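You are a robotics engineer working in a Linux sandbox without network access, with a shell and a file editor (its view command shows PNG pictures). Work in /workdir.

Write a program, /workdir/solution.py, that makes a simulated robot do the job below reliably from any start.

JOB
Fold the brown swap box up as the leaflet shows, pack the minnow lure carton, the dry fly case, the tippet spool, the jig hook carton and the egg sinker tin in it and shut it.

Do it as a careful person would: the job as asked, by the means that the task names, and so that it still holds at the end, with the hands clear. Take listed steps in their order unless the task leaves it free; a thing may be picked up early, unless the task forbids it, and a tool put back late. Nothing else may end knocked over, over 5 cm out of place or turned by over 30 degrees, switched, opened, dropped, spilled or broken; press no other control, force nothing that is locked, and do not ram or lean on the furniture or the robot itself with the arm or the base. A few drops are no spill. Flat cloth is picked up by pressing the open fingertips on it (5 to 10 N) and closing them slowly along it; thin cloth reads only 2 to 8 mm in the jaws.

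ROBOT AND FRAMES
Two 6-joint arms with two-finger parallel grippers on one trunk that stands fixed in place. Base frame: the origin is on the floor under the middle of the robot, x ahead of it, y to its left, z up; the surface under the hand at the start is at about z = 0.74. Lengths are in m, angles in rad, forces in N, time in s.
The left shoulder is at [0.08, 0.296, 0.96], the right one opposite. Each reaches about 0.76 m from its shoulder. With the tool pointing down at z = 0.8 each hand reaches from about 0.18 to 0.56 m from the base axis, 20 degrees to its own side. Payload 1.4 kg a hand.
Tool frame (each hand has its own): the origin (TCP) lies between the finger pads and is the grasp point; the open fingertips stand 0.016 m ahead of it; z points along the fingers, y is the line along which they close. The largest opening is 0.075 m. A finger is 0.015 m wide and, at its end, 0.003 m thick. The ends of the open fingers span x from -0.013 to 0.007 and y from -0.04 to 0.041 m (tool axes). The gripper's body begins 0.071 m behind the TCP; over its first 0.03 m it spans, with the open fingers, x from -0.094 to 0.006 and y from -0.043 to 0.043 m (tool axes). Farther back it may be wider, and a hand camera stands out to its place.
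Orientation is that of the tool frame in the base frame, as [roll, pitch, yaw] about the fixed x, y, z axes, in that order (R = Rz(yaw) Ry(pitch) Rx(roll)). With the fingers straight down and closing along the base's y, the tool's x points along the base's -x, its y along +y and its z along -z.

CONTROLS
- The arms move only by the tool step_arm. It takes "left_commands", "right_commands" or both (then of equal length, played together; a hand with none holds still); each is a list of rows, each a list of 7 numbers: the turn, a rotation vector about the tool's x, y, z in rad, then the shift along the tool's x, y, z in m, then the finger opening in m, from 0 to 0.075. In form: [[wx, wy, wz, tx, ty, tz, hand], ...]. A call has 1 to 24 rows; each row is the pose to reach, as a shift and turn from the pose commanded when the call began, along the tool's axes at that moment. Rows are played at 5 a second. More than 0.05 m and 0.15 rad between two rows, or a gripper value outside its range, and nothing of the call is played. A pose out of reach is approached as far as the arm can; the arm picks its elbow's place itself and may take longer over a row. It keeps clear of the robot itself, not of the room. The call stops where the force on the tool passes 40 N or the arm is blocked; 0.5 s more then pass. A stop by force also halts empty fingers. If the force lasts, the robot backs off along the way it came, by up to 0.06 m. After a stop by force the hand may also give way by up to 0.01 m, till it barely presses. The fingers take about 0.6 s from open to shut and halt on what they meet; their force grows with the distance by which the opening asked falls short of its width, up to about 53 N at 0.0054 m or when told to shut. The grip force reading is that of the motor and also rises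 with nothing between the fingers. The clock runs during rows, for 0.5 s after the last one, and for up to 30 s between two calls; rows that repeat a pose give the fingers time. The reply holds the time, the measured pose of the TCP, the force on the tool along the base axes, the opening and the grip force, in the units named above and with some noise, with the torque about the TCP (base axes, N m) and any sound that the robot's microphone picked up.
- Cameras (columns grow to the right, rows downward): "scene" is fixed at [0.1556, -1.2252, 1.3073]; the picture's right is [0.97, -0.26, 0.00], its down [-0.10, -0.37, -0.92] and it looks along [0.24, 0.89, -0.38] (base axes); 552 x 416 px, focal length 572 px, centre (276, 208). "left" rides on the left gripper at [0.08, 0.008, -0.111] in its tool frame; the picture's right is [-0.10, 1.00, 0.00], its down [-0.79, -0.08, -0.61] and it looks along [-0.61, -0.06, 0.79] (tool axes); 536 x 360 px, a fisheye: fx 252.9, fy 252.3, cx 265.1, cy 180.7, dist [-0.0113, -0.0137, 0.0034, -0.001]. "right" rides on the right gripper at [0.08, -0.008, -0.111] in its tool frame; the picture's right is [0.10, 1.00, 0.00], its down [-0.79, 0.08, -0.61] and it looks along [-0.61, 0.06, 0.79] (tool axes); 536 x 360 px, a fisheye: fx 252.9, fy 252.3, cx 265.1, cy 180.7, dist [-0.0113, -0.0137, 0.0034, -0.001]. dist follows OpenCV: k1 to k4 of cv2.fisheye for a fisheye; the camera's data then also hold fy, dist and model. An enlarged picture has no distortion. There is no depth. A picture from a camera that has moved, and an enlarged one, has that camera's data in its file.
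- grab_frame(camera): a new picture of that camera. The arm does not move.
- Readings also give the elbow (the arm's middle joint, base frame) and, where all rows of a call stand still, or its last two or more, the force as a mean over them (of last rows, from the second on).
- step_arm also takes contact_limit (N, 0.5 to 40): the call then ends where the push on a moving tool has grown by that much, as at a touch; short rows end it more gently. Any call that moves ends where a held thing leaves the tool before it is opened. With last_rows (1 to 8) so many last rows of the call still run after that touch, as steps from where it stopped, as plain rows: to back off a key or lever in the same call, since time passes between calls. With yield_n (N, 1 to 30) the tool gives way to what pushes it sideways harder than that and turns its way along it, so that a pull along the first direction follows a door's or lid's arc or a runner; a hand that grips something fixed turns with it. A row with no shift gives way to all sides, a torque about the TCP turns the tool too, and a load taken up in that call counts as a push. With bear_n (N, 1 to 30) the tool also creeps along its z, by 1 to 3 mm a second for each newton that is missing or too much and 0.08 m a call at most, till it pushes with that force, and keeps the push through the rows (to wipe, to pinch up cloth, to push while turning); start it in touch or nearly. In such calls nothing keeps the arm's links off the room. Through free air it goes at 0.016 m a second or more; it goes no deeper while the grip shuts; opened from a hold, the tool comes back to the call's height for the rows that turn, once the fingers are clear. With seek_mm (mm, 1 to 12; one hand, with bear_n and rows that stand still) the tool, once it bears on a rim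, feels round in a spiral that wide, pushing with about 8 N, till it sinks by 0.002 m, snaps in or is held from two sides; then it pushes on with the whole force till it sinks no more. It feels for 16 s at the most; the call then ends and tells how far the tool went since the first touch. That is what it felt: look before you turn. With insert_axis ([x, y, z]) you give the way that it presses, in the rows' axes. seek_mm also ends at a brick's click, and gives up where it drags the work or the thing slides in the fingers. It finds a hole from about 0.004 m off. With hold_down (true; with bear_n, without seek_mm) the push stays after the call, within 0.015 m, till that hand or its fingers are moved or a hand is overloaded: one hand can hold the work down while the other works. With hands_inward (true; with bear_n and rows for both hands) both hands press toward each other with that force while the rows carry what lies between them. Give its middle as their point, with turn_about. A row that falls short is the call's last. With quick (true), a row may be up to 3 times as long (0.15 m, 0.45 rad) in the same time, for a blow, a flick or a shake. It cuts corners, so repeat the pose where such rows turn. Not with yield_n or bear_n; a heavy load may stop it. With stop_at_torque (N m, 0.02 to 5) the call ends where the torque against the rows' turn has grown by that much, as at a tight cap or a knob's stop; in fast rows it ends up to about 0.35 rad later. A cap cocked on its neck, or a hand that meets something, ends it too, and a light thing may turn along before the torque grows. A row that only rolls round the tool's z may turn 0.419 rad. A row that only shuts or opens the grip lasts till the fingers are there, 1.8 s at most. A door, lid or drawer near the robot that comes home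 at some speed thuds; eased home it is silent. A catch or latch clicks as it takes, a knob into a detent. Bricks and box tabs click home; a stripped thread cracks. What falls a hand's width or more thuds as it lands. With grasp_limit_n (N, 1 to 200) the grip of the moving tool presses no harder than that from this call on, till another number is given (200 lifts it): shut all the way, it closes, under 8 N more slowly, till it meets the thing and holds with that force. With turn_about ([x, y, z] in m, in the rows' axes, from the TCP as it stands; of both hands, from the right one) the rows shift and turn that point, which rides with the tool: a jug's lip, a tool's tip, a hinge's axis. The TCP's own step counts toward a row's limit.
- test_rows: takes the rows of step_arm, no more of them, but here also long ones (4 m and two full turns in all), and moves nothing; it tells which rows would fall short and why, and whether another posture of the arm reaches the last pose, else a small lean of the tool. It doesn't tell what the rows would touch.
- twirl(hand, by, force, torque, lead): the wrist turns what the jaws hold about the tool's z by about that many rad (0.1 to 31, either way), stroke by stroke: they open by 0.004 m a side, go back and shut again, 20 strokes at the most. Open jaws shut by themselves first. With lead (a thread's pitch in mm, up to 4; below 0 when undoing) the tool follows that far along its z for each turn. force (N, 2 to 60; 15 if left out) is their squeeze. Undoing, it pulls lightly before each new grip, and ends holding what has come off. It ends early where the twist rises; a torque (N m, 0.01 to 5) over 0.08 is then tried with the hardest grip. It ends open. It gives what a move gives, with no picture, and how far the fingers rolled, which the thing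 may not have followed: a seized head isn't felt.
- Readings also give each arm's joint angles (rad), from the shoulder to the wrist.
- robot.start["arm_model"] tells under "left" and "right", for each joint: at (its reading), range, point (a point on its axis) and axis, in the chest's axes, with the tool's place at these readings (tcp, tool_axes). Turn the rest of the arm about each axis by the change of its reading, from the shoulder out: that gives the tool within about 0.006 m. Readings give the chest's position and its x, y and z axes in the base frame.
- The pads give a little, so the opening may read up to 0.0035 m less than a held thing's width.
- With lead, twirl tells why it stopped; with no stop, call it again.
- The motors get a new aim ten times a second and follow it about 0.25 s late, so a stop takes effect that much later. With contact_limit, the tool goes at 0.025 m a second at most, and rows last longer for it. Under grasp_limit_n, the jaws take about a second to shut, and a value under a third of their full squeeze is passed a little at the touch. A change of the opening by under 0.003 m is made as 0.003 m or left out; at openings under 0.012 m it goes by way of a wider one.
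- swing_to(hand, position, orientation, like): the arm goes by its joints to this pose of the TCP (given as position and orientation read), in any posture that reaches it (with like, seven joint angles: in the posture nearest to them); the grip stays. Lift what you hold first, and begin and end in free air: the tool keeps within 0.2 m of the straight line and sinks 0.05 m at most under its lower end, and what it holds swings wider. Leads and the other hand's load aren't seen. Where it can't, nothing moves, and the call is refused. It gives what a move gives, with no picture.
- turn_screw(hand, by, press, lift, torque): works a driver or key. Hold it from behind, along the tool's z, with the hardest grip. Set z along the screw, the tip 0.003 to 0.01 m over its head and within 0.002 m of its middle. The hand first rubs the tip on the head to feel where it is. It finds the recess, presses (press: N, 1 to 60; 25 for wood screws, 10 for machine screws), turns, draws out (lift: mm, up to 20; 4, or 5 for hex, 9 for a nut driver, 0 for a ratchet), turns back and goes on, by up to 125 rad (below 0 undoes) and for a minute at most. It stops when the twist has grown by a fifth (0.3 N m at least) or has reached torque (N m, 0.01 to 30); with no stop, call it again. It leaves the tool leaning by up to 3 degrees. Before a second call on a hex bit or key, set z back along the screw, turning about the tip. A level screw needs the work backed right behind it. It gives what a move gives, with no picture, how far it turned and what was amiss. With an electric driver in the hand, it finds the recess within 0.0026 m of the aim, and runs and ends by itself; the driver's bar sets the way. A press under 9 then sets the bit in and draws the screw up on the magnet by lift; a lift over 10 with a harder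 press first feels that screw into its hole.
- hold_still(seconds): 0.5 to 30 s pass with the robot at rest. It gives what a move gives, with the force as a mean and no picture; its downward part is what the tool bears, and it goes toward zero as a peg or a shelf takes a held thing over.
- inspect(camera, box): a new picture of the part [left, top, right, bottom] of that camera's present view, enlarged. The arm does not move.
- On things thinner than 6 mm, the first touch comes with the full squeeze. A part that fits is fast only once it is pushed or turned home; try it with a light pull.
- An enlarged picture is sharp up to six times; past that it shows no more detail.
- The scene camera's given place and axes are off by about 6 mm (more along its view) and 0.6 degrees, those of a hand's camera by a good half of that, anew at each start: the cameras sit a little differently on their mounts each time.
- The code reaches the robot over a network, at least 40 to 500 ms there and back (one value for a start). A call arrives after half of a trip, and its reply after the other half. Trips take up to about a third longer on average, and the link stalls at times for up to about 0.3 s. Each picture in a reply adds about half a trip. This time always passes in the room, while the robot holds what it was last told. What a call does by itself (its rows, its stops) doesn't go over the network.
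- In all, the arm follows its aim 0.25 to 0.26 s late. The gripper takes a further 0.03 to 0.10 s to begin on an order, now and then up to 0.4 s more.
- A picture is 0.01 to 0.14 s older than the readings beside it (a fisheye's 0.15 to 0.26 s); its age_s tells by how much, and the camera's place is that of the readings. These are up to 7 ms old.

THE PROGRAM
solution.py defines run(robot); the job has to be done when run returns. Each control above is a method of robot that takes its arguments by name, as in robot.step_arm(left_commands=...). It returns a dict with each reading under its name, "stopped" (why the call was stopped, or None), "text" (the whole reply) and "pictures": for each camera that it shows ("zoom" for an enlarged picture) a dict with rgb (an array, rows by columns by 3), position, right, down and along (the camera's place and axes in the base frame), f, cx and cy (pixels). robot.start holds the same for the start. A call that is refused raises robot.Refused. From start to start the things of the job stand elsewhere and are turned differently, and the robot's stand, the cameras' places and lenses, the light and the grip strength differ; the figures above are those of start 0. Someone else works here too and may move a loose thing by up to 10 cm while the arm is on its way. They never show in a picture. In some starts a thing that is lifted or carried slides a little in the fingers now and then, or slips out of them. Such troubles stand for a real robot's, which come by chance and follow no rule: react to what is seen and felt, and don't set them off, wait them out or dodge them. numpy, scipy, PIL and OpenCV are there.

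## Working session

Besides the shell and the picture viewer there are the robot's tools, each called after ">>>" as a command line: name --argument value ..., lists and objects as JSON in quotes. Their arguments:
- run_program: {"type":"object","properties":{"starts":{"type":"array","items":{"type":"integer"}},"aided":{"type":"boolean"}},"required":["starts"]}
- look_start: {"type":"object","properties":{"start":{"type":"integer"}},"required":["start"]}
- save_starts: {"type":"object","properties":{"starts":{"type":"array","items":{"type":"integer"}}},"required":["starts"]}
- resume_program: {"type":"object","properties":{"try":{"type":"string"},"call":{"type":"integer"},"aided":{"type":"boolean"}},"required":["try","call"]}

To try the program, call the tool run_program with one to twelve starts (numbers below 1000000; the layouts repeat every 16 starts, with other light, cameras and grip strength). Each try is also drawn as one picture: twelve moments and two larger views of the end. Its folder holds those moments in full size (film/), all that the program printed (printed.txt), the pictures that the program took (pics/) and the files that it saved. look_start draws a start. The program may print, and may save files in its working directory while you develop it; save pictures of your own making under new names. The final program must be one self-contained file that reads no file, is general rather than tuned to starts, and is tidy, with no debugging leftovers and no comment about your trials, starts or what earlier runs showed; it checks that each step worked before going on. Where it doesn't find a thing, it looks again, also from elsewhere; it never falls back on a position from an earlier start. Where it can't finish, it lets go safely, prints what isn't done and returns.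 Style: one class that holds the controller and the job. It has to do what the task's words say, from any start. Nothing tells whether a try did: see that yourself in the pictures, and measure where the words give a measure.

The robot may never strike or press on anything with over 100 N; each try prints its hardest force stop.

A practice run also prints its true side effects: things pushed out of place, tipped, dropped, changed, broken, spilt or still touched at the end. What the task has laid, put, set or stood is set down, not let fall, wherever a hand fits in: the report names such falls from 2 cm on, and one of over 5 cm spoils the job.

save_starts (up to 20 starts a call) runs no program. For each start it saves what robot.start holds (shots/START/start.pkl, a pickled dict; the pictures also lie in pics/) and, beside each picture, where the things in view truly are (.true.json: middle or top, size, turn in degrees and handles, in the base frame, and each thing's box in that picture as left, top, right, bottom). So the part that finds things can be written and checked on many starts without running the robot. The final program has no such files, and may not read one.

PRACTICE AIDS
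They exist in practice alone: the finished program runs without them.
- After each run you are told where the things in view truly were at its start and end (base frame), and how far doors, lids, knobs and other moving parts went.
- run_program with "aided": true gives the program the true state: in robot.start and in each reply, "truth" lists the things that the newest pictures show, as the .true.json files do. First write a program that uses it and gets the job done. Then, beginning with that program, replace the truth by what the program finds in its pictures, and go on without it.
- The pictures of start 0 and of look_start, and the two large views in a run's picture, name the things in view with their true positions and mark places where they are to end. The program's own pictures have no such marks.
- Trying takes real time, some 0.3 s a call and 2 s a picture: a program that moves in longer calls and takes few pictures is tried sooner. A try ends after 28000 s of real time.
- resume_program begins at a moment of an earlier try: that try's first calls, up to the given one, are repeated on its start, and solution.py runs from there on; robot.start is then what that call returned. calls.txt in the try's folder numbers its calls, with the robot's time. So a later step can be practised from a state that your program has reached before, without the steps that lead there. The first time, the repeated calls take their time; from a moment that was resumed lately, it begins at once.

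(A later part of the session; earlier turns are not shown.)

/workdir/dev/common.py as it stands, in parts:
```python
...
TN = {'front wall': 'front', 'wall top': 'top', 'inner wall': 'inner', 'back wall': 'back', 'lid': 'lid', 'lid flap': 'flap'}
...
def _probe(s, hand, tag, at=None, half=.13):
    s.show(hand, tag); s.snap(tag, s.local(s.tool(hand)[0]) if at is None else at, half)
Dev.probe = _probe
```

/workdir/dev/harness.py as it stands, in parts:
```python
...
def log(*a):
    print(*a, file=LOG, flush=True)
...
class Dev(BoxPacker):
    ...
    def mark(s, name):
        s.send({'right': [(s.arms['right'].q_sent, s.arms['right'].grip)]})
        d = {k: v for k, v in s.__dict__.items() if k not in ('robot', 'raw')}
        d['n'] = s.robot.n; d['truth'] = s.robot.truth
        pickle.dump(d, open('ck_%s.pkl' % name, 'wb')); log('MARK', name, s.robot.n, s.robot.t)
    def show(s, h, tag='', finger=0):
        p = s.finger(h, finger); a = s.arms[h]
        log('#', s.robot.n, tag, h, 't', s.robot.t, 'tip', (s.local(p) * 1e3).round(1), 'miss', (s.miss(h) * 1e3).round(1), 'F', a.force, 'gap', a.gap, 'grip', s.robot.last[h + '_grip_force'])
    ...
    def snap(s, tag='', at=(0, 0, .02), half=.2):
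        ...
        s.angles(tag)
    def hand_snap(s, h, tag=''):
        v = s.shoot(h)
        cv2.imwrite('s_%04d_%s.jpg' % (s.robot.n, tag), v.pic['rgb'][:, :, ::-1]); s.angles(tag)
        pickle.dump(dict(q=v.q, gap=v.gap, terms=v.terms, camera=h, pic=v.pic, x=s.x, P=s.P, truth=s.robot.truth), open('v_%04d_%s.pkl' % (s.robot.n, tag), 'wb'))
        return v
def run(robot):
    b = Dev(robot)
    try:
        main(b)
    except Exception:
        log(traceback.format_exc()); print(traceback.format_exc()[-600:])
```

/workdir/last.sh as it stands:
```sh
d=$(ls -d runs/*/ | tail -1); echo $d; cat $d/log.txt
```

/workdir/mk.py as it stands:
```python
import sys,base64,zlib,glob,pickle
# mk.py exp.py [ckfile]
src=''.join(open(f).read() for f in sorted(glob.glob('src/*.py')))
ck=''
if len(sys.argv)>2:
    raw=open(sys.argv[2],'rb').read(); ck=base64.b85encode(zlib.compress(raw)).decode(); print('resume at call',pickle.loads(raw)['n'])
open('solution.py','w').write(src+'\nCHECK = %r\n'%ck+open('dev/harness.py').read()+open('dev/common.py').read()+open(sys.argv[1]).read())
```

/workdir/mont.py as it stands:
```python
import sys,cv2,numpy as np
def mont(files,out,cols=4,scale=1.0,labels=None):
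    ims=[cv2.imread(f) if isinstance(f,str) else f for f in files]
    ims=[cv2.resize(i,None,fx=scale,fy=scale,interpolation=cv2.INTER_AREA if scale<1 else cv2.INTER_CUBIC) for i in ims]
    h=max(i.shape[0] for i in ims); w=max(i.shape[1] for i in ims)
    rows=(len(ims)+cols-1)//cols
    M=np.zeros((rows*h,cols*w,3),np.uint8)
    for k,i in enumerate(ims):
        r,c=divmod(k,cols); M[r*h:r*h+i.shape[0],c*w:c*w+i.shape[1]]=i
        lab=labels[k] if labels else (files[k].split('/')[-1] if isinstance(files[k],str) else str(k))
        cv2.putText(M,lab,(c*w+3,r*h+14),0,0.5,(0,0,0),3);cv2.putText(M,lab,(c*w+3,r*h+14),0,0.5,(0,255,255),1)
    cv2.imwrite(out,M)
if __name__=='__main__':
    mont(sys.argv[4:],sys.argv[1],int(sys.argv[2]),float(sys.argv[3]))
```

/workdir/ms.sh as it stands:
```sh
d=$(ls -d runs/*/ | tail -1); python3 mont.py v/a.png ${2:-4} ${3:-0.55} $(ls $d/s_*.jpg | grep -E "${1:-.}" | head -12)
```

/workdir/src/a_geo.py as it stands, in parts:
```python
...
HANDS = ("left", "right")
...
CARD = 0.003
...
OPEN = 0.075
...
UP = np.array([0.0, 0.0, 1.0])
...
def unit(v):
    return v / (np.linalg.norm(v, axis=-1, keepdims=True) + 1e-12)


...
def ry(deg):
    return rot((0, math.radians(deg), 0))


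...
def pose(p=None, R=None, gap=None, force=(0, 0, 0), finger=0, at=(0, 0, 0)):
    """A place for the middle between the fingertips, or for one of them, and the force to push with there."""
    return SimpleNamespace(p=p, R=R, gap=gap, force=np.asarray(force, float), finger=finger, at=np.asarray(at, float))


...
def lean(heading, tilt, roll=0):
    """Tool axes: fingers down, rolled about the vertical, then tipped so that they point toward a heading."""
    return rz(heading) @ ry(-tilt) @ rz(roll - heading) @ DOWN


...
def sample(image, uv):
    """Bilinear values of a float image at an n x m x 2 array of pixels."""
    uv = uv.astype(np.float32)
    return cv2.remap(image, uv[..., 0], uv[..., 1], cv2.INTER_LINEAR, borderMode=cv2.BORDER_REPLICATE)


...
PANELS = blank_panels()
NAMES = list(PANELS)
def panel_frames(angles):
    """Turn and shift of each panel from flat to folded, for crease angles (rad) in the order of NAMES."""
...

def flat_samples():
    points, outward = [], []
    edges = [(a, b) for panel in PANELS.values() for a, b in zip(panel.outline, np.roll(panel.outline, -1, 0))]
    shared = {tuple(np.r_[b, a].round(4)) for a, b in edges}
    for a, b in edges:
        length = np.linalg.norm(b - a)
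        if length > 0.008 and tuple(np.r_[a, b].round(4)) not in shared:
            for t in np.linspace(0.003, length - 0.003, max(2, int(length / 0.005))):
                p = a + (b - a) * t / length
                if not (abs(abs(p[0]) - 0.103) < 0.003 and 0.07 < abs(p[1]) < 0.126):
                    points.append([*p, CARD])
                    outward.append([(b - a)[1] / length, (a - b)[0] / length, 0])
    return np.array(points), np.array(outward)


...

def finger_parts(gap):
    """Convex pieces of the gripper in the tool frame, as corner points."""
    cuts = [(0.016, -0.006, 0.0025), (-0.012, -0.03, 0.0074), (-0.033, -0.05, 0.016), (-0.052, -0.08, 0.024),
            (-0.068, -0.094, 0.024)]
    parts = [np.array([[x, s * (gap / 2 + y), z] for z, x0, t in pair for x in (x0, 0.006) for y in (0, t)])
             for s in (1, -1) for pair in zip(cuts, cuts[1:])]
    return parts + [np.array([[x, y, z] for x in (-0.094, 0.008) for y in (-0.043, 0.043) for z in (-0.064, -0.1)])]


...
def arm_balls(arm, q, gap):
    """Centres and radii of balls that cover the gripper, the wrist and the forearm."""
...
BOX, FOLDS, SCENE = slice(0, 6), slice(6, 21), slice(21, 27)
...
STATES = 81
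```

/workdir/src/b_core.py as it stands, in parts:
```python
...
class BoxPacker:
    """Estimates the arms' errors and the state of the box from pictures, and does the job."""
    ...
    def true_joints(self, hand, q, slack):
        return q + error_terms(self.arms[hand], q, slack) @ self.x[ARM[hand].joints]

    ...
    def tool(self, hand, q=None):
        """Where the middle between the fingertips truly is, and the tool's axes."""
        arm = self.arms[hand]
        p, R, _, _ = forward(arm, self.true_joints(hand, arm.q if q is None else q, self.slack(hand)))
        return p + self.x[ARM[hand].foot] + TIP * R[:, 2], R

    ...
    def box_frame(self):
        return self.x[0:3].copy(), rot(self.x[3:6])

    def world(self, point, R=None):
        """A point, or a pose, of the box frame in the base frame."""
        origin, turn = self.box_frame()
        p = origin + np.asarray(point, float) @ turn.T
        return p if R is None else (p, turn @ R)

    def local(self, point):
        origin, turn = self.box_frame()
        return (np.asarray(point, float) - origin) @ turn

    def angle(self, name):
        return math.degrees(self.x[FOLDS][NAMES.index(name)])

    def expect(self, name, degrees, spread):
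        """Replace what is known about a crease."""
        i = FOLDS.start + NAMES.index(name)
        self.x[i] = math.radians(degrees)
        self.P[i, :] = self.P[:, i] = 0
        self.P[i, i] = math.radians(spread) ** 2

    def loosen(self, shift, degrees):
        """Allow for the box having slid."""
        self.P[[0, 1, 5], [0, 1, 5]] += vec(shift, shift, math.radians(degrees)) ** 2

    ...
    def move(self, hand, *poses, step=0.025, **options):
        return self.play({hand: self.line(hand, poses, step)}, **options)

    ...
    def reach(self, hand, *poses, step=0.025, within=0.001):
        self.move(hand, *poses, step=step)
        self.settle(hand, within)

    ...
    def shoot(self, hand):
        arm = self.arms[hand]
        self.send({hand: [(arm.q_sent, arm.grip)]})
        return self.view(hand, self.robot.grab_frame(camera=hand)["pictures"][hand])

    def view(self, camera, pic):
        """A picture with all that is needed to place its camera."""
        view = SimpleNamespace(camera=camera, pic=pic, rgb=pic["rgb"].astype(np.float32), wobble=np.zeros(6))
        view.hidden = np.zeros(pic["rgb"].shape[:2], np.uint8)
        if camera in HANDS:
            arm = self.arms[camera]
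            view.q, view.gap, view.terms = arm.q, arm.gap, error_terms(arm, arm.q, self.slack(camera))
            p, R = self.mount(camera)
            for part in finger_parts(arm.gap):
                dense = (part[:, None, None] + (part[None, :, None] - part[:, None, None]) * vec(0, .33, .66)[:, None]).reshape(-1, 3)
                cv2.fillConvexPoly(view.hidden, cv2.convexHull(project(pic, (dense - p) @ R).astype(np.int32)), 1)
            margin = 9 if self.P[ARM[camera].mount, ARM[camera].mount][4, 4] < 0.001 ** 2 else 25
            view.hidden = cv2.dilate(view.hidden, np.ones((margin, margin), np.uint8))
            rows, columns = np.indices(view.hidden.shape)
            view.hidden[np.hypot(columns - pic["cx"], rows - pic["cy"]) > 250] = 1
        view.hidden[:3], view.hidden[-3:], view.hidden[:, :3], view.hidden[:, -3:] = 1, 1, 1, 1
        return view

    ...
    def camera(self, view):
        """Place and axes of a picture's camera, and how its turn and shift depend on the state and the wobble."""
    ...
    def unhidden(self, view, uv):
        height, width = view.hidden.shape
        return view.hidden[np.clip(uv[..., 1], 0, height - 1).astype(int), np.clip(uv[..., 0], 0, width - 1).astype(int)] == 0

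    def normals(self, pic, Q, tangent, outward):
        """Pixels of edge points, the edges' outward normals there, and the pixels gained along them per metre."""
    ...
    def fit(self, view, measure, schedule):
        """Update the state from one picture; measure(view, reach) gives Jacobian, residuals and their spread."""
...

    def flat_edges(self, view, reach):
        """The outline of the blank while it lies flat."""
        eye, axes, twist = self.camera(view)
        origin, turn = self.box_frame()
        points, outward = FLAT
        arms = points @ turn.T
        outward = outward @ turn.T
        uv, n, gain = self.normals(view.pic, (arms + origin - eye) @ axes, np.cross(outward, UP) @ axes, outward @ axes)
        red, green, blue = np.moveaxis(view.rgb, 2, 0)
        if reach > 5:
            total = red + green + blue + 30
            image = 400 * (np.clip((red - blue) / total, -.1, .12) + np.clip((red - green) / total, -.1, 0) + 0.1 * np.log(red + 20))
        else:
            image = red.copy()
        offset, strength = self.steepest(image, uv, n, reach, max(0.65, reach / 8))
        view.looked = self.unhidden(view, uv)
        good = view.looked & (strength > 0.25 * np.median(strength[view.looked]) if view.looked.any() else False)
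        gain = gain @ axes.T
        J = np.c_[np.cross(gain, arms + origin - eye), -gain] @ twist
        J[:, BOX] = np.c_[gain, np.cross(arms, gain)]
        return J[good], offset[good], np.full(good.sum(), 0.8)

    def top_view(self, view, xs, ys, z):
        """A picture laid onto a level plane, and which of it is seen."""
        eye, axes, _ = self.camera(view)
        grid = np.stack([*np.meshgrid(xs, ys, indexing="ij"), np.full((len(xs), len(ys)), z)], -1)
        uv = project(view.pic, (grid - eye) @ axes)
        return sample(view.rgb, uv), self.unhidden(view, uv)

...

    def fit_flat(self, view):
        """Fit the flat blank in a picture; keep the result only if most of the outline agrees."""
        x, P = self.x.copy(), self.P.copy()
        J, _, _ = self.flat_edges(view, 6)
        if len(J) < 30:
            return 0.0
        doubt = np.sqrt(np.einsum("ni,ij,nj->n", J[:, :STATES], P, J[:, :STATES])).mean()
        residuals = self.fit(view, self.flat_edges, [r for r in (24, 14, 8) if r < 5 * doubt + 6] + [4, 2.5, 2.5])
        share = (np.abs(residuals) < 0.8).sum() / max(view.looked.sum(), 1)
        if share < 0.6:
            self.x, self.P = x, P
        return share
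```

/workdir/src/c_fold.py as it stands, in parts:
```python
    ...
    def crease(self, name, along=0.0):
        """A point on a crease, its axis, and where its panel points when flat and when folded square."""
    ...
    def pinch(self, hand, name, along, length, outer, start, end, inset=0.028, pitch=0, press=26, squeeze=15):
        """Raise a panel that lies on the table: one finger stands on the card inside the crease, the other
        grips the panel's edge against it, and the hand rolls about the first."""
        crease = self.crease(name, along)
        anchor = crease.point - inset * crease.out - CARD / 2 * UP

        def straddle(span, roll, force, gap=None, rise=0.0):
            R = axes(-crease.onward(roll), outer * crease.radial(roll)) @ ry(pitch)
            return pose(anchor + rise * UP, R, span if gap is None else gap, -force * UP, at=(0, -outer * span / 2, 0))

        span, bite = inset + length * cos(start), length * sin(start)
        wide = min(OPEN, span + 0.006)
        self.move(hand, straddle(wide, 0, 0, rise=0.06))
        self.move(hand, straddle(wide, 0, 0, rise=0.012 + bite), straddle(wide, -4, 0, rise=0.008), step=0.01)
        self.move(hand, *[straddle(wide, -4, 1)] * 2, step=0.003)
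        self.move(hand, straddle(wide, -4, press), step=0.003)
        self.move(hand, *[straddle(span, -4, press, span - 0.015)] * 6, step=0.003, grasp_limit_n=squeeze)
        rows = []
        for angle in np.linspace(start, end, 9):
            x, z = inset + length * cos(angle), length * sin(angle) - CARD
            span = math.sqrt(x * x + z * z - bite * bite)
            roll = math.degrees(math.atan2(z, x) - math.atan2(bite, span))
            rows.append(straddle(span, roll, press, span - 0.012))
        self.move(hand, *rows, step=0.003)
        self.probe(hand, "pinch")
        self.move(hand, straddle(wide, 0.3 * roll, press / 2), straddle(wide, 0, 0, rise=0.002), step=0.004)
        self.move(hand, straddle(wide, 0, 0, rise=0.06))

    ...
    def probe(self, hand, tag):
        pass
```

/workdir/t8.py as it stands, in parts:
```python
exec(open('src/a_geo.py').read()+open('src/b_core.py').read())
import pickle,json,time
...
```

View /workdir/v/a.png

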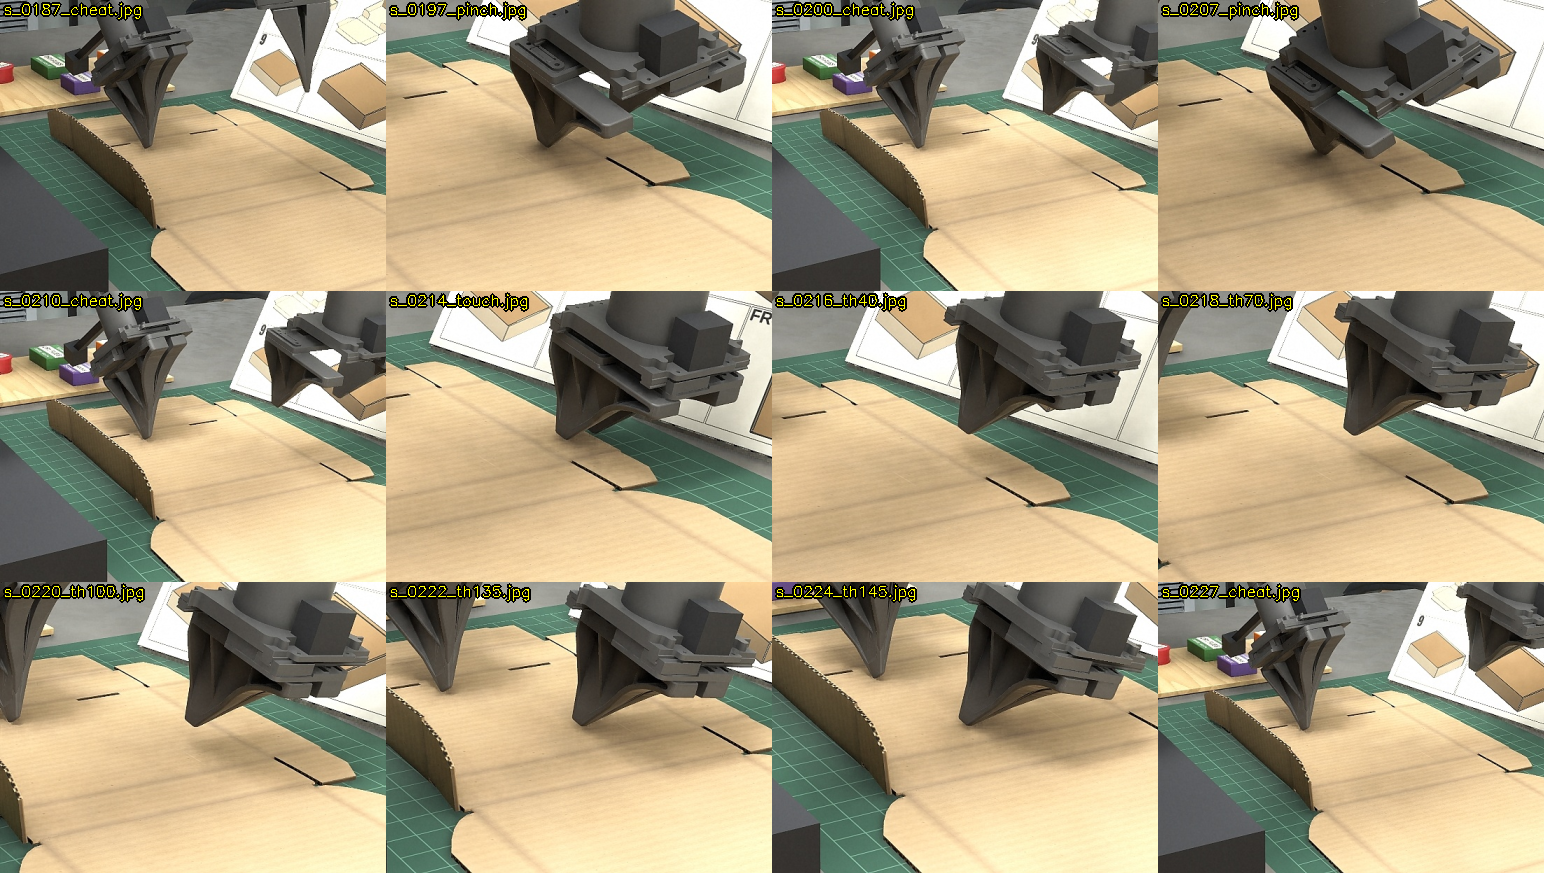

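```bash
cd /workdir && python3 - <<'E'
a=open('src/a_geo.py').read()
i=a.index('def flat_samples'); j=a.index('def finger_parts')
a=a[:i]+'''def rim_samples():
    """Points along every panel's outline, with the outward direction, the panel, and the crease there (0: cut edge)."""
    edges = {tuple(np.r_[a, b].round(4)): i for i, panel in enumerate(PANELS.values())
             for a, b in zip(panel.outline, np.roll(panel.outline, -1, 0))}
    rows = []
    for (x0, y0, x1, y1), i in edges.items():
        length, twin = math.hypot(x1 - x0, y1 - y0), edges.get((x1, y1, x0, y0))
        if length > 0.008:
            for t in np.linspace(0.003, length - 0.003, max(2, int(length / 0.005))) / length:
                rows.append(([x0 + (x1 - x0) * t, y0 + (y1 - y0) * t, CARD / 2], [(y1 - y0) / length, (x0 - x1) / length, 0],
                             i, 0 if twin is None else max(i, twin)))
    return SimpleNamespace(**dict(zip(("point", "outward", "panel", "crease"), map(np.array, zip(*rows)))))


def panel_map():
    """The number of the panel at each half millimetre of the flat blank."""
    labels = np.full((800, 1400), -1, np.int16)
    for i, panel in enumerate(PANELS.values()):
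        cv2.fillPoly(labels, [np.round(panel.outline[:, ::-1] * 2000 + (700, 400)).astype(np.int32)], i)
    return labels


def ancestry():
    """Which creases move which panel."""
    table = np.zeros((len(NAMES), len(NAMES)))
    for i, name in enumerate(NAMES[1:], 1):
        table[i] = table[NAMES.index(PANELS[name].parent)]
        table[i, i] = 1
    return table


RIM, PANEL_MAP, ANCESTRY = rim_samples(), panel_map(), ancestry()


def cast(turns, shifts, eye, targets):
    """How far along the rays to some targets (1 at the target) each panel is met first; infinite where it isn't."""
    start = np.einsum("pji,pj->pi", turns, eye - shifts)[:, None]
    way = (targets - eye) @ turns
    first = np.full(way.shape[:2], np.inf)
    for level in (0.0002, CARD / 2, CARD - 0.0002):
        t = (level - start[..., 2]) / np.where(np.abs(way[..., 2]) < 1e-9, 1e-9, way[..., 2])
        cell = np.clip((start[..., :2] + t[..., None] * way[..., :2]) * 2000 + (400.5, 700.5), 0, (799, 1399)).astype(int)
        met = (PANEL_MAP[cell[..., 0], cell[..., 1]] == np.arange(len(turns))[:, None]) & (t > 0)
        first = np.where(met, np.minimum(first, t), first)
    return first


'''+a[j:]
open('src/a_geo.py','w').write(a)

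s=open('src/b_core.py').read()
i=s.index('    def flat_edges'); j=s.index('    def top_view')
s=s[:i]+'''    def placed_panels(self):
        """Turn and shift of every panel from the flat blank to the base frame."""
        origin, turn = self.box_frame()
        frames = panel_frames(self.x[FOLDS]).values()
        return np.array([turn @ R for R, _ in frames]), np.array([origin + turn @ t for _, t in frames])

    def in_sight(self, view, eye, points):
        """Which points the arms don't hide."""
        way = points - eye
        far = np.linalg.norm(way, axis=1)
        along = (way / far[:, None]) @ (view.balls - eye).T
        aside = ((view.balls - eye) ** 2).sum(1) - along ** 2
        return ~((aside < (view.radii + 0.004) ** 2) & (along > 0) & (along < far[:, None] + view.radii)).any(1)

    def edge_profiles(self, view, reach, panels=None):
        """For the edges of the faces that a camera sees: how much each place across them looks like that edge."""
        eye, axes, twist = self.camera(view)
        turns, shifts = self.placed_panels()
        bend = self.x[FOLDS][RIM.crease]
        pick = (RIM.crease == 0) | (np.abs(bend) > 0.7)
        if panels is not None:
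            pick &= panels[RIM.panel]
        panel, cut, bend = RIM.panel[pick], RIM.crease[pick] == 0, bend[pick]
        middle = np.einsum("nij,nj->ni", turns[panel], RIM.point[pick]) + shifts[panel]
        outward = np.einsum("nij,nj->ni", turns[panel], RIM.outward[pick])
        facing = (unit(eye - middle) * turns[panel, :, 2]).sum(1)
        normal = turns[panel, :, 2] * np.sign(facing)[:, None]
        mitre = -CARD / 2 * np.tan(bend / 2) * np.where(facing > 0, 1, -0.4)
        points = middle + CARD / 2 * normal + mitre[:, None] * outward
        uv, n, gain = self.normals(view.pic, (points - eye) @ axes, np.cross(outward, normal) @ axes, outward @ axes)
        keep = (np.abs(facing) > 0.12) & self.unhidden(view, uv) & self.in_sight(view, eye, points)
        keep[keep] = cast(turns, shifts, eye, (points - 0.002 * outward)[keep]).min(0) > 0.995
        panel, cut, points, outward, normal, uv, n, gain = (a[keep] for a in (panel, cut, points, outward, normal, uv, n, gain))
        gain = gain @ axes.T
        width = np.where(cut, -CARD * (gain * normal).sum(1), 0)
        behind = cast(turns, shifts, eye, points + 0.006 * outward - CARD * normal * (width > 0)[:, None]).min(0)
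        on_table = cut & np.isinf(behind) & (points[:, 2] < self.x[2] + 0.007) & (normal[:, 2] > 0.9)
        margin = 4 + math.ceil(max(width.max(initial=0), 0))
        d = np.arange(-math.ceil(reach) - 4, math.ceil(reach) + margin + 0.01, 0.5)
        side = np.c_[n[:, 1], -n[:, 0]] * np.clip(0.002 * np.linalg.norm(gain, axis=1), 1, 4)[:, None]
        colour = sum(sample(view.rgb, (uv + k * side)[:, None] + n[:, None] * d[:, None]) for k in (-1, -.5, 0, .5, 1)) / 5 \\
            if len(uv) else np.zeros((0, len(d), 3))
        slope = 2 * ndimage.gaussian_filter1d(colour, 2 * max(0.65, reach / 8), axis=1, order=1)
        fall, steep = -slope[..., 0], np.linalg.norm(slope, axis=2) / 1.6
        inside = np.roll(colour, 4, 1)
        brown = np.clip(((inside[..., 0] - inside[..., 1:].max(2)) / (inside.sum(2) + 30) + 0.02) / 0.03, 0.1, 1)
        later = np.minimum(np.arange(len(d)) + np.round(2 * np.maximum(width, 0)).astype(int)[:, None], len(d) - 1)
        second = np.where(np.isinf(behind)[:, None], 0.4 * np.take_along_axis(steep, later, 1), -np.take_along_axis(fall, later, 1))
        score = brown * np.where(on_table[:, None], fall, np.where(width[:, None] > 1.2, fall + second, steep))
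        J = np.c_[np.cross(gain, points - eye), -gain] @ twist
        J[:, BOX] = np.c_[gain, np.cross(points - self.x[:3], gain)]
        pivots = np.einsum("pij,pj->pi", turns, [p.pivot for p in PANELS.values()]) + shifts
        hinges = np.einsum("pij,pj->pi", turns, [p.axis for p in PANELS.values()])
        J[:, FOLDS] = ANCESTRY[panel] * np.einsum("npi,ni->np", np.cross(hinges, points[:, None] - pivots), gain)
        spread = np.where(on_table, 0.8, np.hypot(1.2, 0.0012 * np.linalg.norm(gain, axis=1)) * np.where(cut, 1, 1.5))
        use = ~(cut & (np.abs(behind - 1) < 0.04) & (normal[:, 2] > 0.9) & (points[:, 2] < self.x[2] + 0.007))
        return SimpleNamespace(d=d, score=np.where(np.abs(d) <= reach + 0.75, score, 0)[use], J=J[use], spread=spread[use],
                               uv=uv[use], n=n[use], panel=panel[use])

    def box_edges(self, view, reach):
        edges = view.edges = self.edge_profiles(view, reach)
        k = np.where(np.abs(edges.d) <= reach + 0.25, edges.score, -1e9).argmax(1)
        a, b, c = (edges.score[np.arange(len(k)), k + i] for i in (-1, 0, 1))
        offset = edges.d[k] + 0.25 * np.clip((a - c) / np.minimum(a - 2 * b + c, -1e-9), -1, 1)
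        view.good = good = (b >= a) & (b >= c) & (b > 5 / max(1, reach / 6))
        return edges.J[good], offset[good], edges.spread[good]

'''+s[j:]
i=s.index('    def fit_flat')
s=s[:i]+'''    def scan(self, view, name):
        """Turn a crease whose angle is in doubt to where its panels' edges agree best with a picture."""
        i = NAMES.index(name)
        k = FOLDS.start + i
        expected, spread, best = self.x[k], math.sqrt(self.P[k, k]), (0.0, self.x[k])
        for self.x[k] in expected + np.arange(-2.5 * spread, 2.5 * spread, 0.04):
            edges = self.edge_profiles(view, 3, ANCESTRY[:, i] > 0)
            match = np.clip(edges.score.max(1, initial=0) / 12, 0, 1).sum() - 0.35 * len(edges.uv)
            best = max(best, (match - ((self.x[k] - expected) / spread) ** 2, self.x[k]))
        self.x[k] = best[1]

    def fit_box(self, view, least=0.5):
        """Fit the box in a picture; keep the result only if enough of its edges agree. Tells their share."""
        x, P = self.x.copy(), self.P.copy()
        for name, variance in zip(NAMES, np.diag(P)[FOLDS]):
            if variance > math.radians(4) ** 2:
                self.scan(view, name)
        J = self.edge_profiles(view, 1).J[:, :STATES]
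        share = 0.0
        if len(J) >= 30:
            J[:, FOLDS] = 0
            doubt = np.sqrt(np.einsum("ni,ij,nj->n", J, P, J)).mean()
            residuals = self.fit(view, self.box_edges, [r for r in (24, 14, 8) if r < 4 * doubt + 5] + [4, 2.5, 2.5])
            share = (np.abs(residuals) < view.edges.spread[view.good]).sum() / max(len(view.good), 1)
        if share < least:
            self.x, self.P = x, P
        return share
'''
s=s.replace('''        view.hidden = np.zeros(pic["rgb"].shape[:2], np.uint8)
''','''        view.hidden = np.zeros(pic["rgb"].shape[:2], np.uint8)
        balls = [arm_balls(arm, self.true_joints(hand, arm.q, np.zeros(6)), arm.gap)
                 for hand, arm in self.arms.items() if hand != camera]
        view.balls, view.radii = (np.concatenate(part) for part in zip(*balls))
''')
open('src/b_core.py','w').write(s)
for f in ('dev/common.py','dry.py'):
    t=open(f).read().replace('fit_flat','fit_box'); open(f,'w').write(t)
h=open('dev/harness.py').read()
i=h.index('    def hand_snap'); j=h.index('def run(robot)')
h=h[:i]+'''    def fit_box(s, view, least=.5):
        tag = '%04d_%s' % (s.robot.n, view.camera)
        d = {k: v for k, v in view.__dict__.items() if k != 'rgb'}
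        pickle.dump(dict(view=d, x=s.x, P=s.P, truth=s.robot.truth, n=s.robot.n, arms=s.arms), open('v_%s.pkl' % tag, 'wb'))
        hand = view.camera if view.camera in HANDS else 'right'
        before = s.local(s.tool(hand)[0]); r = BoxPacker.fit_box(s, view, least)
        cv2.imwrite('s_%s.jpg' % tag, overlay(s, view))
        T = {TN[k]: t['now'] for k, t in s.robot.truth.items() if k in TN and t['n'] == s.robot.n}
        log('  fit', tag, round(r, 2), len(getattr(view, 'good', [])), 'shift', ((s.local(s.tool(hand)[0]) - before) * 1e3).round(1),
            ' '.join('%s %.0f/%s' % (k, s.angle(k), '%.0f' % T[k] if k in T else '?') for k in NAMES[1:] if abs(s.angle(k) - T.get(k, s.angle(k))) > 2 or abs(s.angle(k) - math.degrees(view.x0[6 + NAMES.index(k)])) > 1.5))
        return r
    def view(s, camera, pic):
        v = BoxPacker.view(s, camera, pic); v.x0 = s.x.copy(); return v
def overlay(b, view, k=1.5):
    im = cv2.resize(view.pic['rgb'][:, :, ::-1], None, fx=k, fy=k, interpolation=cv2.INTER_CUBIC)
    e = b.edge_profiles(view, 2.5)
    for uv, sc, sp in zip(e.uv, e.score, e.spread):
        j = sc.argmax(); ok = sc[j] > 5 and abs(e.d[j]) < sp + .25
        cv2.circle(im, tuple(np.round(((uv + .5) * k - .5) * 4).astype(int)), 5, (0, 255, 0) if ok else (0, 0, 255), -1, cv2.LINE_AA, 2)
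    return im
'''+h[j:]
open('dev/harness.py','w').write(h)
E
cat t8.py | head -40
```

```text
exec(open('src/a_geo.py').read()+open('src/b_core.py').read())
import pickle,json,time
from types import SimpleNamespace as NS
for i in range(16):
    s=pickle.load(open(f'shots/{i}/start.pkl','rb'))
    o=[t for t in json.load(open(f'shots/{i}/pics/000_scene.true.json'))['things'] if t['name']=='brown swap box'][0]['centre']
    b=BoxPacker(NS(start=s)); t=time.time()
    V={c:b.view(c,s['pictures'][c]) for c in ('scene','right')}
    sc=b.find_blank([V['right']]); e0=((b.x[:2]-o[:2])*1e3).round(),np.degrees(b.x[5]).round()
    sc=b.find_blank(V.values()); e=((b.x[:2]-o[:2])*1e3).round(),np.degrees(b.x[5]).round()
    sh=[b.fit_flat(V['right']),b.fit_flat(V['scene'])]
    r=b.fit(V['right'],b.finger_edges,[14,8,4,2,2])
    print(i,round(sc,2),e0,e,np.round(sh,2),((b.x[:2]-o[:2])*1e3).round(),np.degrees(b.x[5]).round(1),len(r),r.std().round(2),(b.x[ARM['right'].mount][3:]*1e3).round(1),round(time.time()-t,1))
```

```bash
cd /workdir && sed -i 's/fit_flat/fit_box/g' t8.py && python3 t8.py
cat > exp/e13.py <<'E'
def look(b, h, *a):
    b.loosen(.002, 1); b.fit_box(b.shoot(h))
def main(b):
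    h = 'right'
    for k in ('sideN', 'fearN', 'bearN'): b.expect(k, b.angle(k), 3)
    b.move(h, pose(b.world((.1, -.05, .1)), lean(0, 0, -90), OPEN)); look(b, h)
    c = b.crease('sideF', -.045); R = axes(-UP, c.out) @ ry(10)
    b.reach(h, pose(c.point + .012 * c.out + .03 * UP, R, OPEN)); look(b, h)
    b.pinch(h, 'sideF', -.045, .043, 1, 0, 22, pitch=10, inset=.025); b.expect('sideF', 6, 5); look(b, h)
    b.pinch(h, 'sideF', -.045, .043, 1, b.angle('sideF'), 40, pitch=10, inset=.025); b.expect('sideF', 15, 8); look(b, h); b.mark('pinched')
E
python3 - <<'E'
s=open('/workdir/src/c_fold.py').read()
s=s.replace("        self.move(hand, straddle(wide, -4, press), step=0.003)\n","        self.probe(hand, 'down')\n        self.move(hand, straddle(wide, -4, press), step=0.003)\n        self.probe(hand, 'pressed')\n")
s=s.replace("        rows = []\n        for angle in np.linspace(start","        self.probe(hand, 'squeezed')\n        rows = []\n        for angle in np.linspace(start")
open('/workdir/src/c_fold.py','w').write(s)
s=open('/workdir/dev/common.py').read()
s=s.replace("    s.show(hand, tag); s.snap(","    s.show(hand, tag)\n    if tag in ('down', 'pressed', 'squeezed'): return s.hand_snap(hand, tag)\n    s.snap(")
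s+='''def _hs(s, h, tag):
    v = s.shoot(h); cv2.imwrite('s_%04d_%s.jpg' % (s.robot.n, tag), overlay(s, v))
Dev.hand_snap = _hs
'''
open('/workdir/dev/common.py','w').write(s)
E
python3 mk.py exp/e13.py runs/024_start15/ck_held.pkl && python3 dry.py
```

```text
0 2.32 (array([-5.,  0.]), np.float64(-6.0)) (array([25.,  0.]), np.float64(0.0)) [1. 1.] [ 0. -4.] -0.3 39 0.4 [-1.1  2.3  2.4] 0.2
1 2.7 (array([15., -5.]), np.float64(-6.0)) (array([15., 15.]), np.float64(0.0)) [1.   0.99] [-9.  7.] 0.1 39 0.18 [ 4.1 -0.9 -6.5] 0.2
2 3.02 (array([-10., -15.]), np.float64(-3.0)) (array([0., 0.]), np.float64(0.0)) [1. 1.] [2. 2.] -0.3 38 0.23 [-2.3  2.4  0.5] 0.2
3 2.81 (array([ 0., 20.]), np.float64(0.0)) (array([5., 5.]), np.float64(0.0)) [1. 1.] [-3. -2.] 0.1 45 0.26 [ 3.  -4.7 -2. ] 0.2
4 2.73 (array([-10.,   0.]), np.float64(0.0)) (array([-5.,  5.]), np.float64(0.0)) [1.   0.99] [ 5. -3.] 0.2 40 0.4 [-6.   2.7  4.9] 0.2
5 2.34 (array([10., 25.]), np.float64(-3.0)) (array([-5.,  5.]), np.float64(0.0)) [1. 1.] [-19.   8.] 0.8 45 0.23 [-4.7  0.5 -0.9] 0.2
6 3.14 (array([5., 0.]), np.float64(-3.0)) (array([ 0., -5.]), np.float64(0.0)) [1. 1.] [-8. -1.] 0.0 39 0.13 [-2.  -0.9  1.8] 0.2
7 1.86 (array([-10.,   5.]), np.float64(0.0)) (array([ 15., -40.]), np.float64(0.0)) [0.71 0.56] [ 14. -28.] -3.5 29 0.44 [-2.3  1.8  2. ] 0.2
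8 2.59 (array([ 15., -10.]), np.float64(0.0)) (array([  0., -10.]), np.float64(0.0)) [1. 1.] [-7.  5.] 0.2 40 0.24 [ 1.4  1.1 -1.9] 0.2
9 2.53 (array([  0., -15.]), np.float64(0.0)) (array([  0., -15.]), np.float64(0.0)) [1.   0.99] [0. 4.] 0.3 28 0.65 [0.8 2.6 0.1] 0.2
10 2.78 (array([ 5., 20.]), np.float64(-3.0)) (array([ 0., 15.]), np.float64(0.0)) [1.   0.85] [-7.  2.] 0.1 36 0.36 [ 6.8  0.3 -4.3] 0.2
11 2.59 (array([-10.,  10.]), np.float64(-6.0)) (array([-10., -10.]), np.float64(0.0)) [1.   0.85] [-3. -5.] -0.1 34 0.16 [ 2.1  0.4 -0.9] 0.2
12 2.81 (array([-5., 15.]), np.float64(0.0)) (array([-5.,  0.]), np.float64(0.0)) [1.   0.99] [-2. -6.] -0.0 36 0.15 [-0.6  4.1 -1.2] 0.2
13 2.03 (array([  0., -15.]), np.float64(-3.0)) (array([15., 25.]), np.float64(0.0)) [1. 1.] [-0.  6.] -0.1 38 0.21 [-4.6  3.9  5.1] 0.2
14 2.99 (array([-10.,  -5.]), np.float64(0.0)) (array([  5., -10.]), np.float64(0.0)) [1. 1.] [11. -7.] -0.2 41 0.22 [ 1.9  0.5 -1.9] 0.2
15 2.71 (array([10., 15.]), np.float64(0.0)) (array([5., 5.]), np.float64(0.0)) [1.   0.83] [-3.  2.] 0.2 39 0.15 [-2.6  0.3  4.7] 0.2
resume at call 188
dry ok 229 calls 49 s
```

>>> resume_program --try "024_start15" --call 188 --aided true

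```text
start 15: the program ran to its end; ended at 290 s after 47 calls; force stops 0; side effects: swap box is still touched; picture: runs/025_start15/film.png
truly, at the start (base frame, m): brown swap box middle [0.4, -0.09, 0.741], turned -180.0 degrees; minnow lure carton middle [0.505, 0.23, 0.76], turned -90.0 degrees; brown swap box inside top [0.4, -0.092, 0.743], turned -180.0 degrees; dry fly case middle [0.42, 0.27, 0.757], turned -90.0 degrees; tippet spool middle [0.49, 0.136, 0.757], turned 102.0 degrees; jig hook carton middle [0.42, 0.178, 0.757], turned -90.0 degrees; egg sinker tin middle [0.339, 0.27, 0.758], turned 23.0 degrees; brown swap box right side middle [0.277, -0.09, 0.741], turned to 0.0 degrees (shut 90.0, open 0.0); brown swap box right front ear middle [0.277, 0.015, 0.741], turned to -0.0 degrees (shut 90.0, open 0.0); brown swap box front wall middle [0.4, 0.013, 0.741], turned to -0.0 degrees (shut 90.0, open 0.0); brown swap box right back ear middle [0.277, -0.193, 0.741], turned to 0.0 degrees (shut 90.0, open 0.0); brown swap box wall top middle [0.4, 0.038, 0.741], turned to -0.0 degrees (shut 90.0, open 0.0); brown swap box inner wall middle [0.4, 0.062, 0.741], turned to 0.0 degrees (shut 90.0, open 0.0); brown swap box back wall middle [0.4, -0.194, 0.741], turned to -0.0 degrees (shut 90.0, open 0.0); swap goods board middle [0.4, 0.23, 0.744], turned -90.0 degrees; brown swap box right lid wing middle [0.287, -0.294, 0.741], turned to 0.0 degrees (shut 90.0, open 0.0)
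truly, at the end (base frame, m): brown swap box middle [0.425, -0.099, 0.741], turned 177.0 degrees; brown swap box inside top [0.425, -0.1, 0.743], turned 177.0 degrees; dry fly case middle [0.42, 0.27, 0.757], turned -90.0 degrees; jig hook carton middle [0.42, 0.178, 0.757], turned -90.0 degrees; egg sinker tin middle [0.339, 0.27, 0.758], turned 23.0 degrees; brown swap box front wall middle [0.43, 0.005, 0.742], turned to 0.1 degrees (shut 90.0, open 0.0); brown swap box wall top middle [0.431, 0.029, 0.742], turned to -0.0 degrees (shut 90.0, open 0.0); brown swap box left side middle [0.548, -0.104, 0.742], turned to 0.0 degrees (shut 90.0, open 0.0); brown swap box left back ear middle [0.543, -0.207, 0.742], turned to 0.0 degrees (shut 90.0, open 0.0); brown swap box right front ear middle [0.322, 0.011, 0.762], turned to -6.6 degrees (shut 90.0, open 0.0); brown swap box right side middle [0.321, -0.094, 0.763], turned to 82.9 degrees (shut 90.0, open 0.0); brown swap box inner wall middle [0.432, 0.054, 0.742], turned to -0.0 degrees (shut 90.0, open 0.0); brown swap box back wall middle [0.42, -0.202, 0.742], turned to 0.0 degrees (shut 90.0, open 0.0); brown swap box left front ear middle [0.552, 0.001, 0.742], turned to 0.1 degrees (shut 90.0, open 0.0); brown swap box left lid wing middle [0.528, -0.308, 0.742], turned to 0.1 degrees (shut 90.0, open 0.0); box leaflet middle [0.716, -0.122, 0.873], turned -79.0 degrees
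truly, parts that move: brown swap box right side turns from 90 (shut) to 0 (open) degrees: 0 at the start, 0 to 82.9 on the way, 82.9 at the end; brown swap box right front ear turns from 90 (shut) to 0 (open) degrees: -0 at the start, -6.6 to -0 on the way, -6.6 at the end; brown swap box front wall turns from 90 (shut) to 0 (open) degrees: -0 at the start, -0 to 0.1 on the way, 0.1 at the end; brown swap box right back ear turns from 90 (shut) to 0 (open) degrees: 0 at the start, -6.6 to 0 on the way, -6.6 at the end; brown swap box wall top turns from 90 (shut) to 0 (open) degrees: -0 at the start, -0 to -0 on the way, -0 at the end; brown swap box inner wall turns from 90 (shut) to 0 (open) degrees: 0 at the start, 0 to 0 on the way, -0 at the end; brown swap box back wall turns from 90 (shut) to 0 (open) degrees: -0 at the start, -0 to -0 on the way, 0 at the end; brown swap box right lid wing turns from 90 (shut) to 0 (open) degrees: 0 at the start, 0 to 0 on the way, 0 at the end
```

```bash
cd /workdir && sh last.sh | cut -c1-220; sh ms.sh 'right|down|pressed|squeezed' 3 0.65
```

```text
runs/025_start15/
  fit 0192_right 0.9 181 shift [-0.4  1.3  2.2] sideN 81/83
  fit 0200_right 0.95 137 shift [ 0.2 -0.2  0.7] sideN 81/83
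# 203 down right t 254.2 tip [111.9 -44.8   2.4] miss [-1.5  0.3  5. ] F [-8.3 -3.4  5.4] gap 0.0749 grip 0.0
# 206 pressed right t 257.3 tip [111.7 -48.6  -4.5] miss [-1.9 -3.5 -1.9] F [-6.4 -1.8 29. ] gap 0.0742 grip 0.2
# 209 squeezed right t 260.2 tip [112.3 -49.3  -4.4] miss [ 1.7 -4.4 -2. ] F [-3.5 -2.5 26.3] gap 0.0626 grip 9.8
# 212 pinch right t 263.7 tip [105.9 -49.    1.3] miss [-3.3 -3.8 -5.3] F [ 3.  -0.8 22.7] gap 0.0536 grip 0.0
    pinch {'Nside': 82.9, 'Nfront ear': -6.6} ([0.425, -0.099, 0.741], 177.0, 0)
  fit 0217_right 0.94 155 shift [0.1 0.6 0.5] sideF 0/0 sideN 80/83
# 220 down right t 272.7 tip [112.5 -43.8   2.7] miss [-0.8  1.2  5.3] F [-3.1 -1.1  5.8] gap 0.0742 grip 0.0
# 223 pressed right t 275.8 tip [112.2 -47.2  -4.2] miss [-1.3 -2.1 -1.7] F [-5.8 -2.  28.4] gap 0.0731 grip 0.1
# 226 squeezed right t 278.9 tip [113.5 -48.1  -4.3] miss [ 2.9 -3.3 -1.9] F [-5.5 -1.7 24.5] gap 0.0601 grip 11.6
   clearance right 10 at call 229
# 229 pinch right t 284.0 tip [101.3 -48.3   5.1] miss [-4.4 -3.  -7.1] F [ 4.7  0.1 22.2] gap 0.0522 grip 0.0
    pinch {'Nside': 82.9, 'Nfront ear': -6.6} ([0.425, -0.099, 0.741], 177.0, 0)
  fit 0234_right 0.95 155 shift [ 0.2 -0.6  0.4] sideF 1/0 sideN 80/83
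MARK pinched 235 290.1
```

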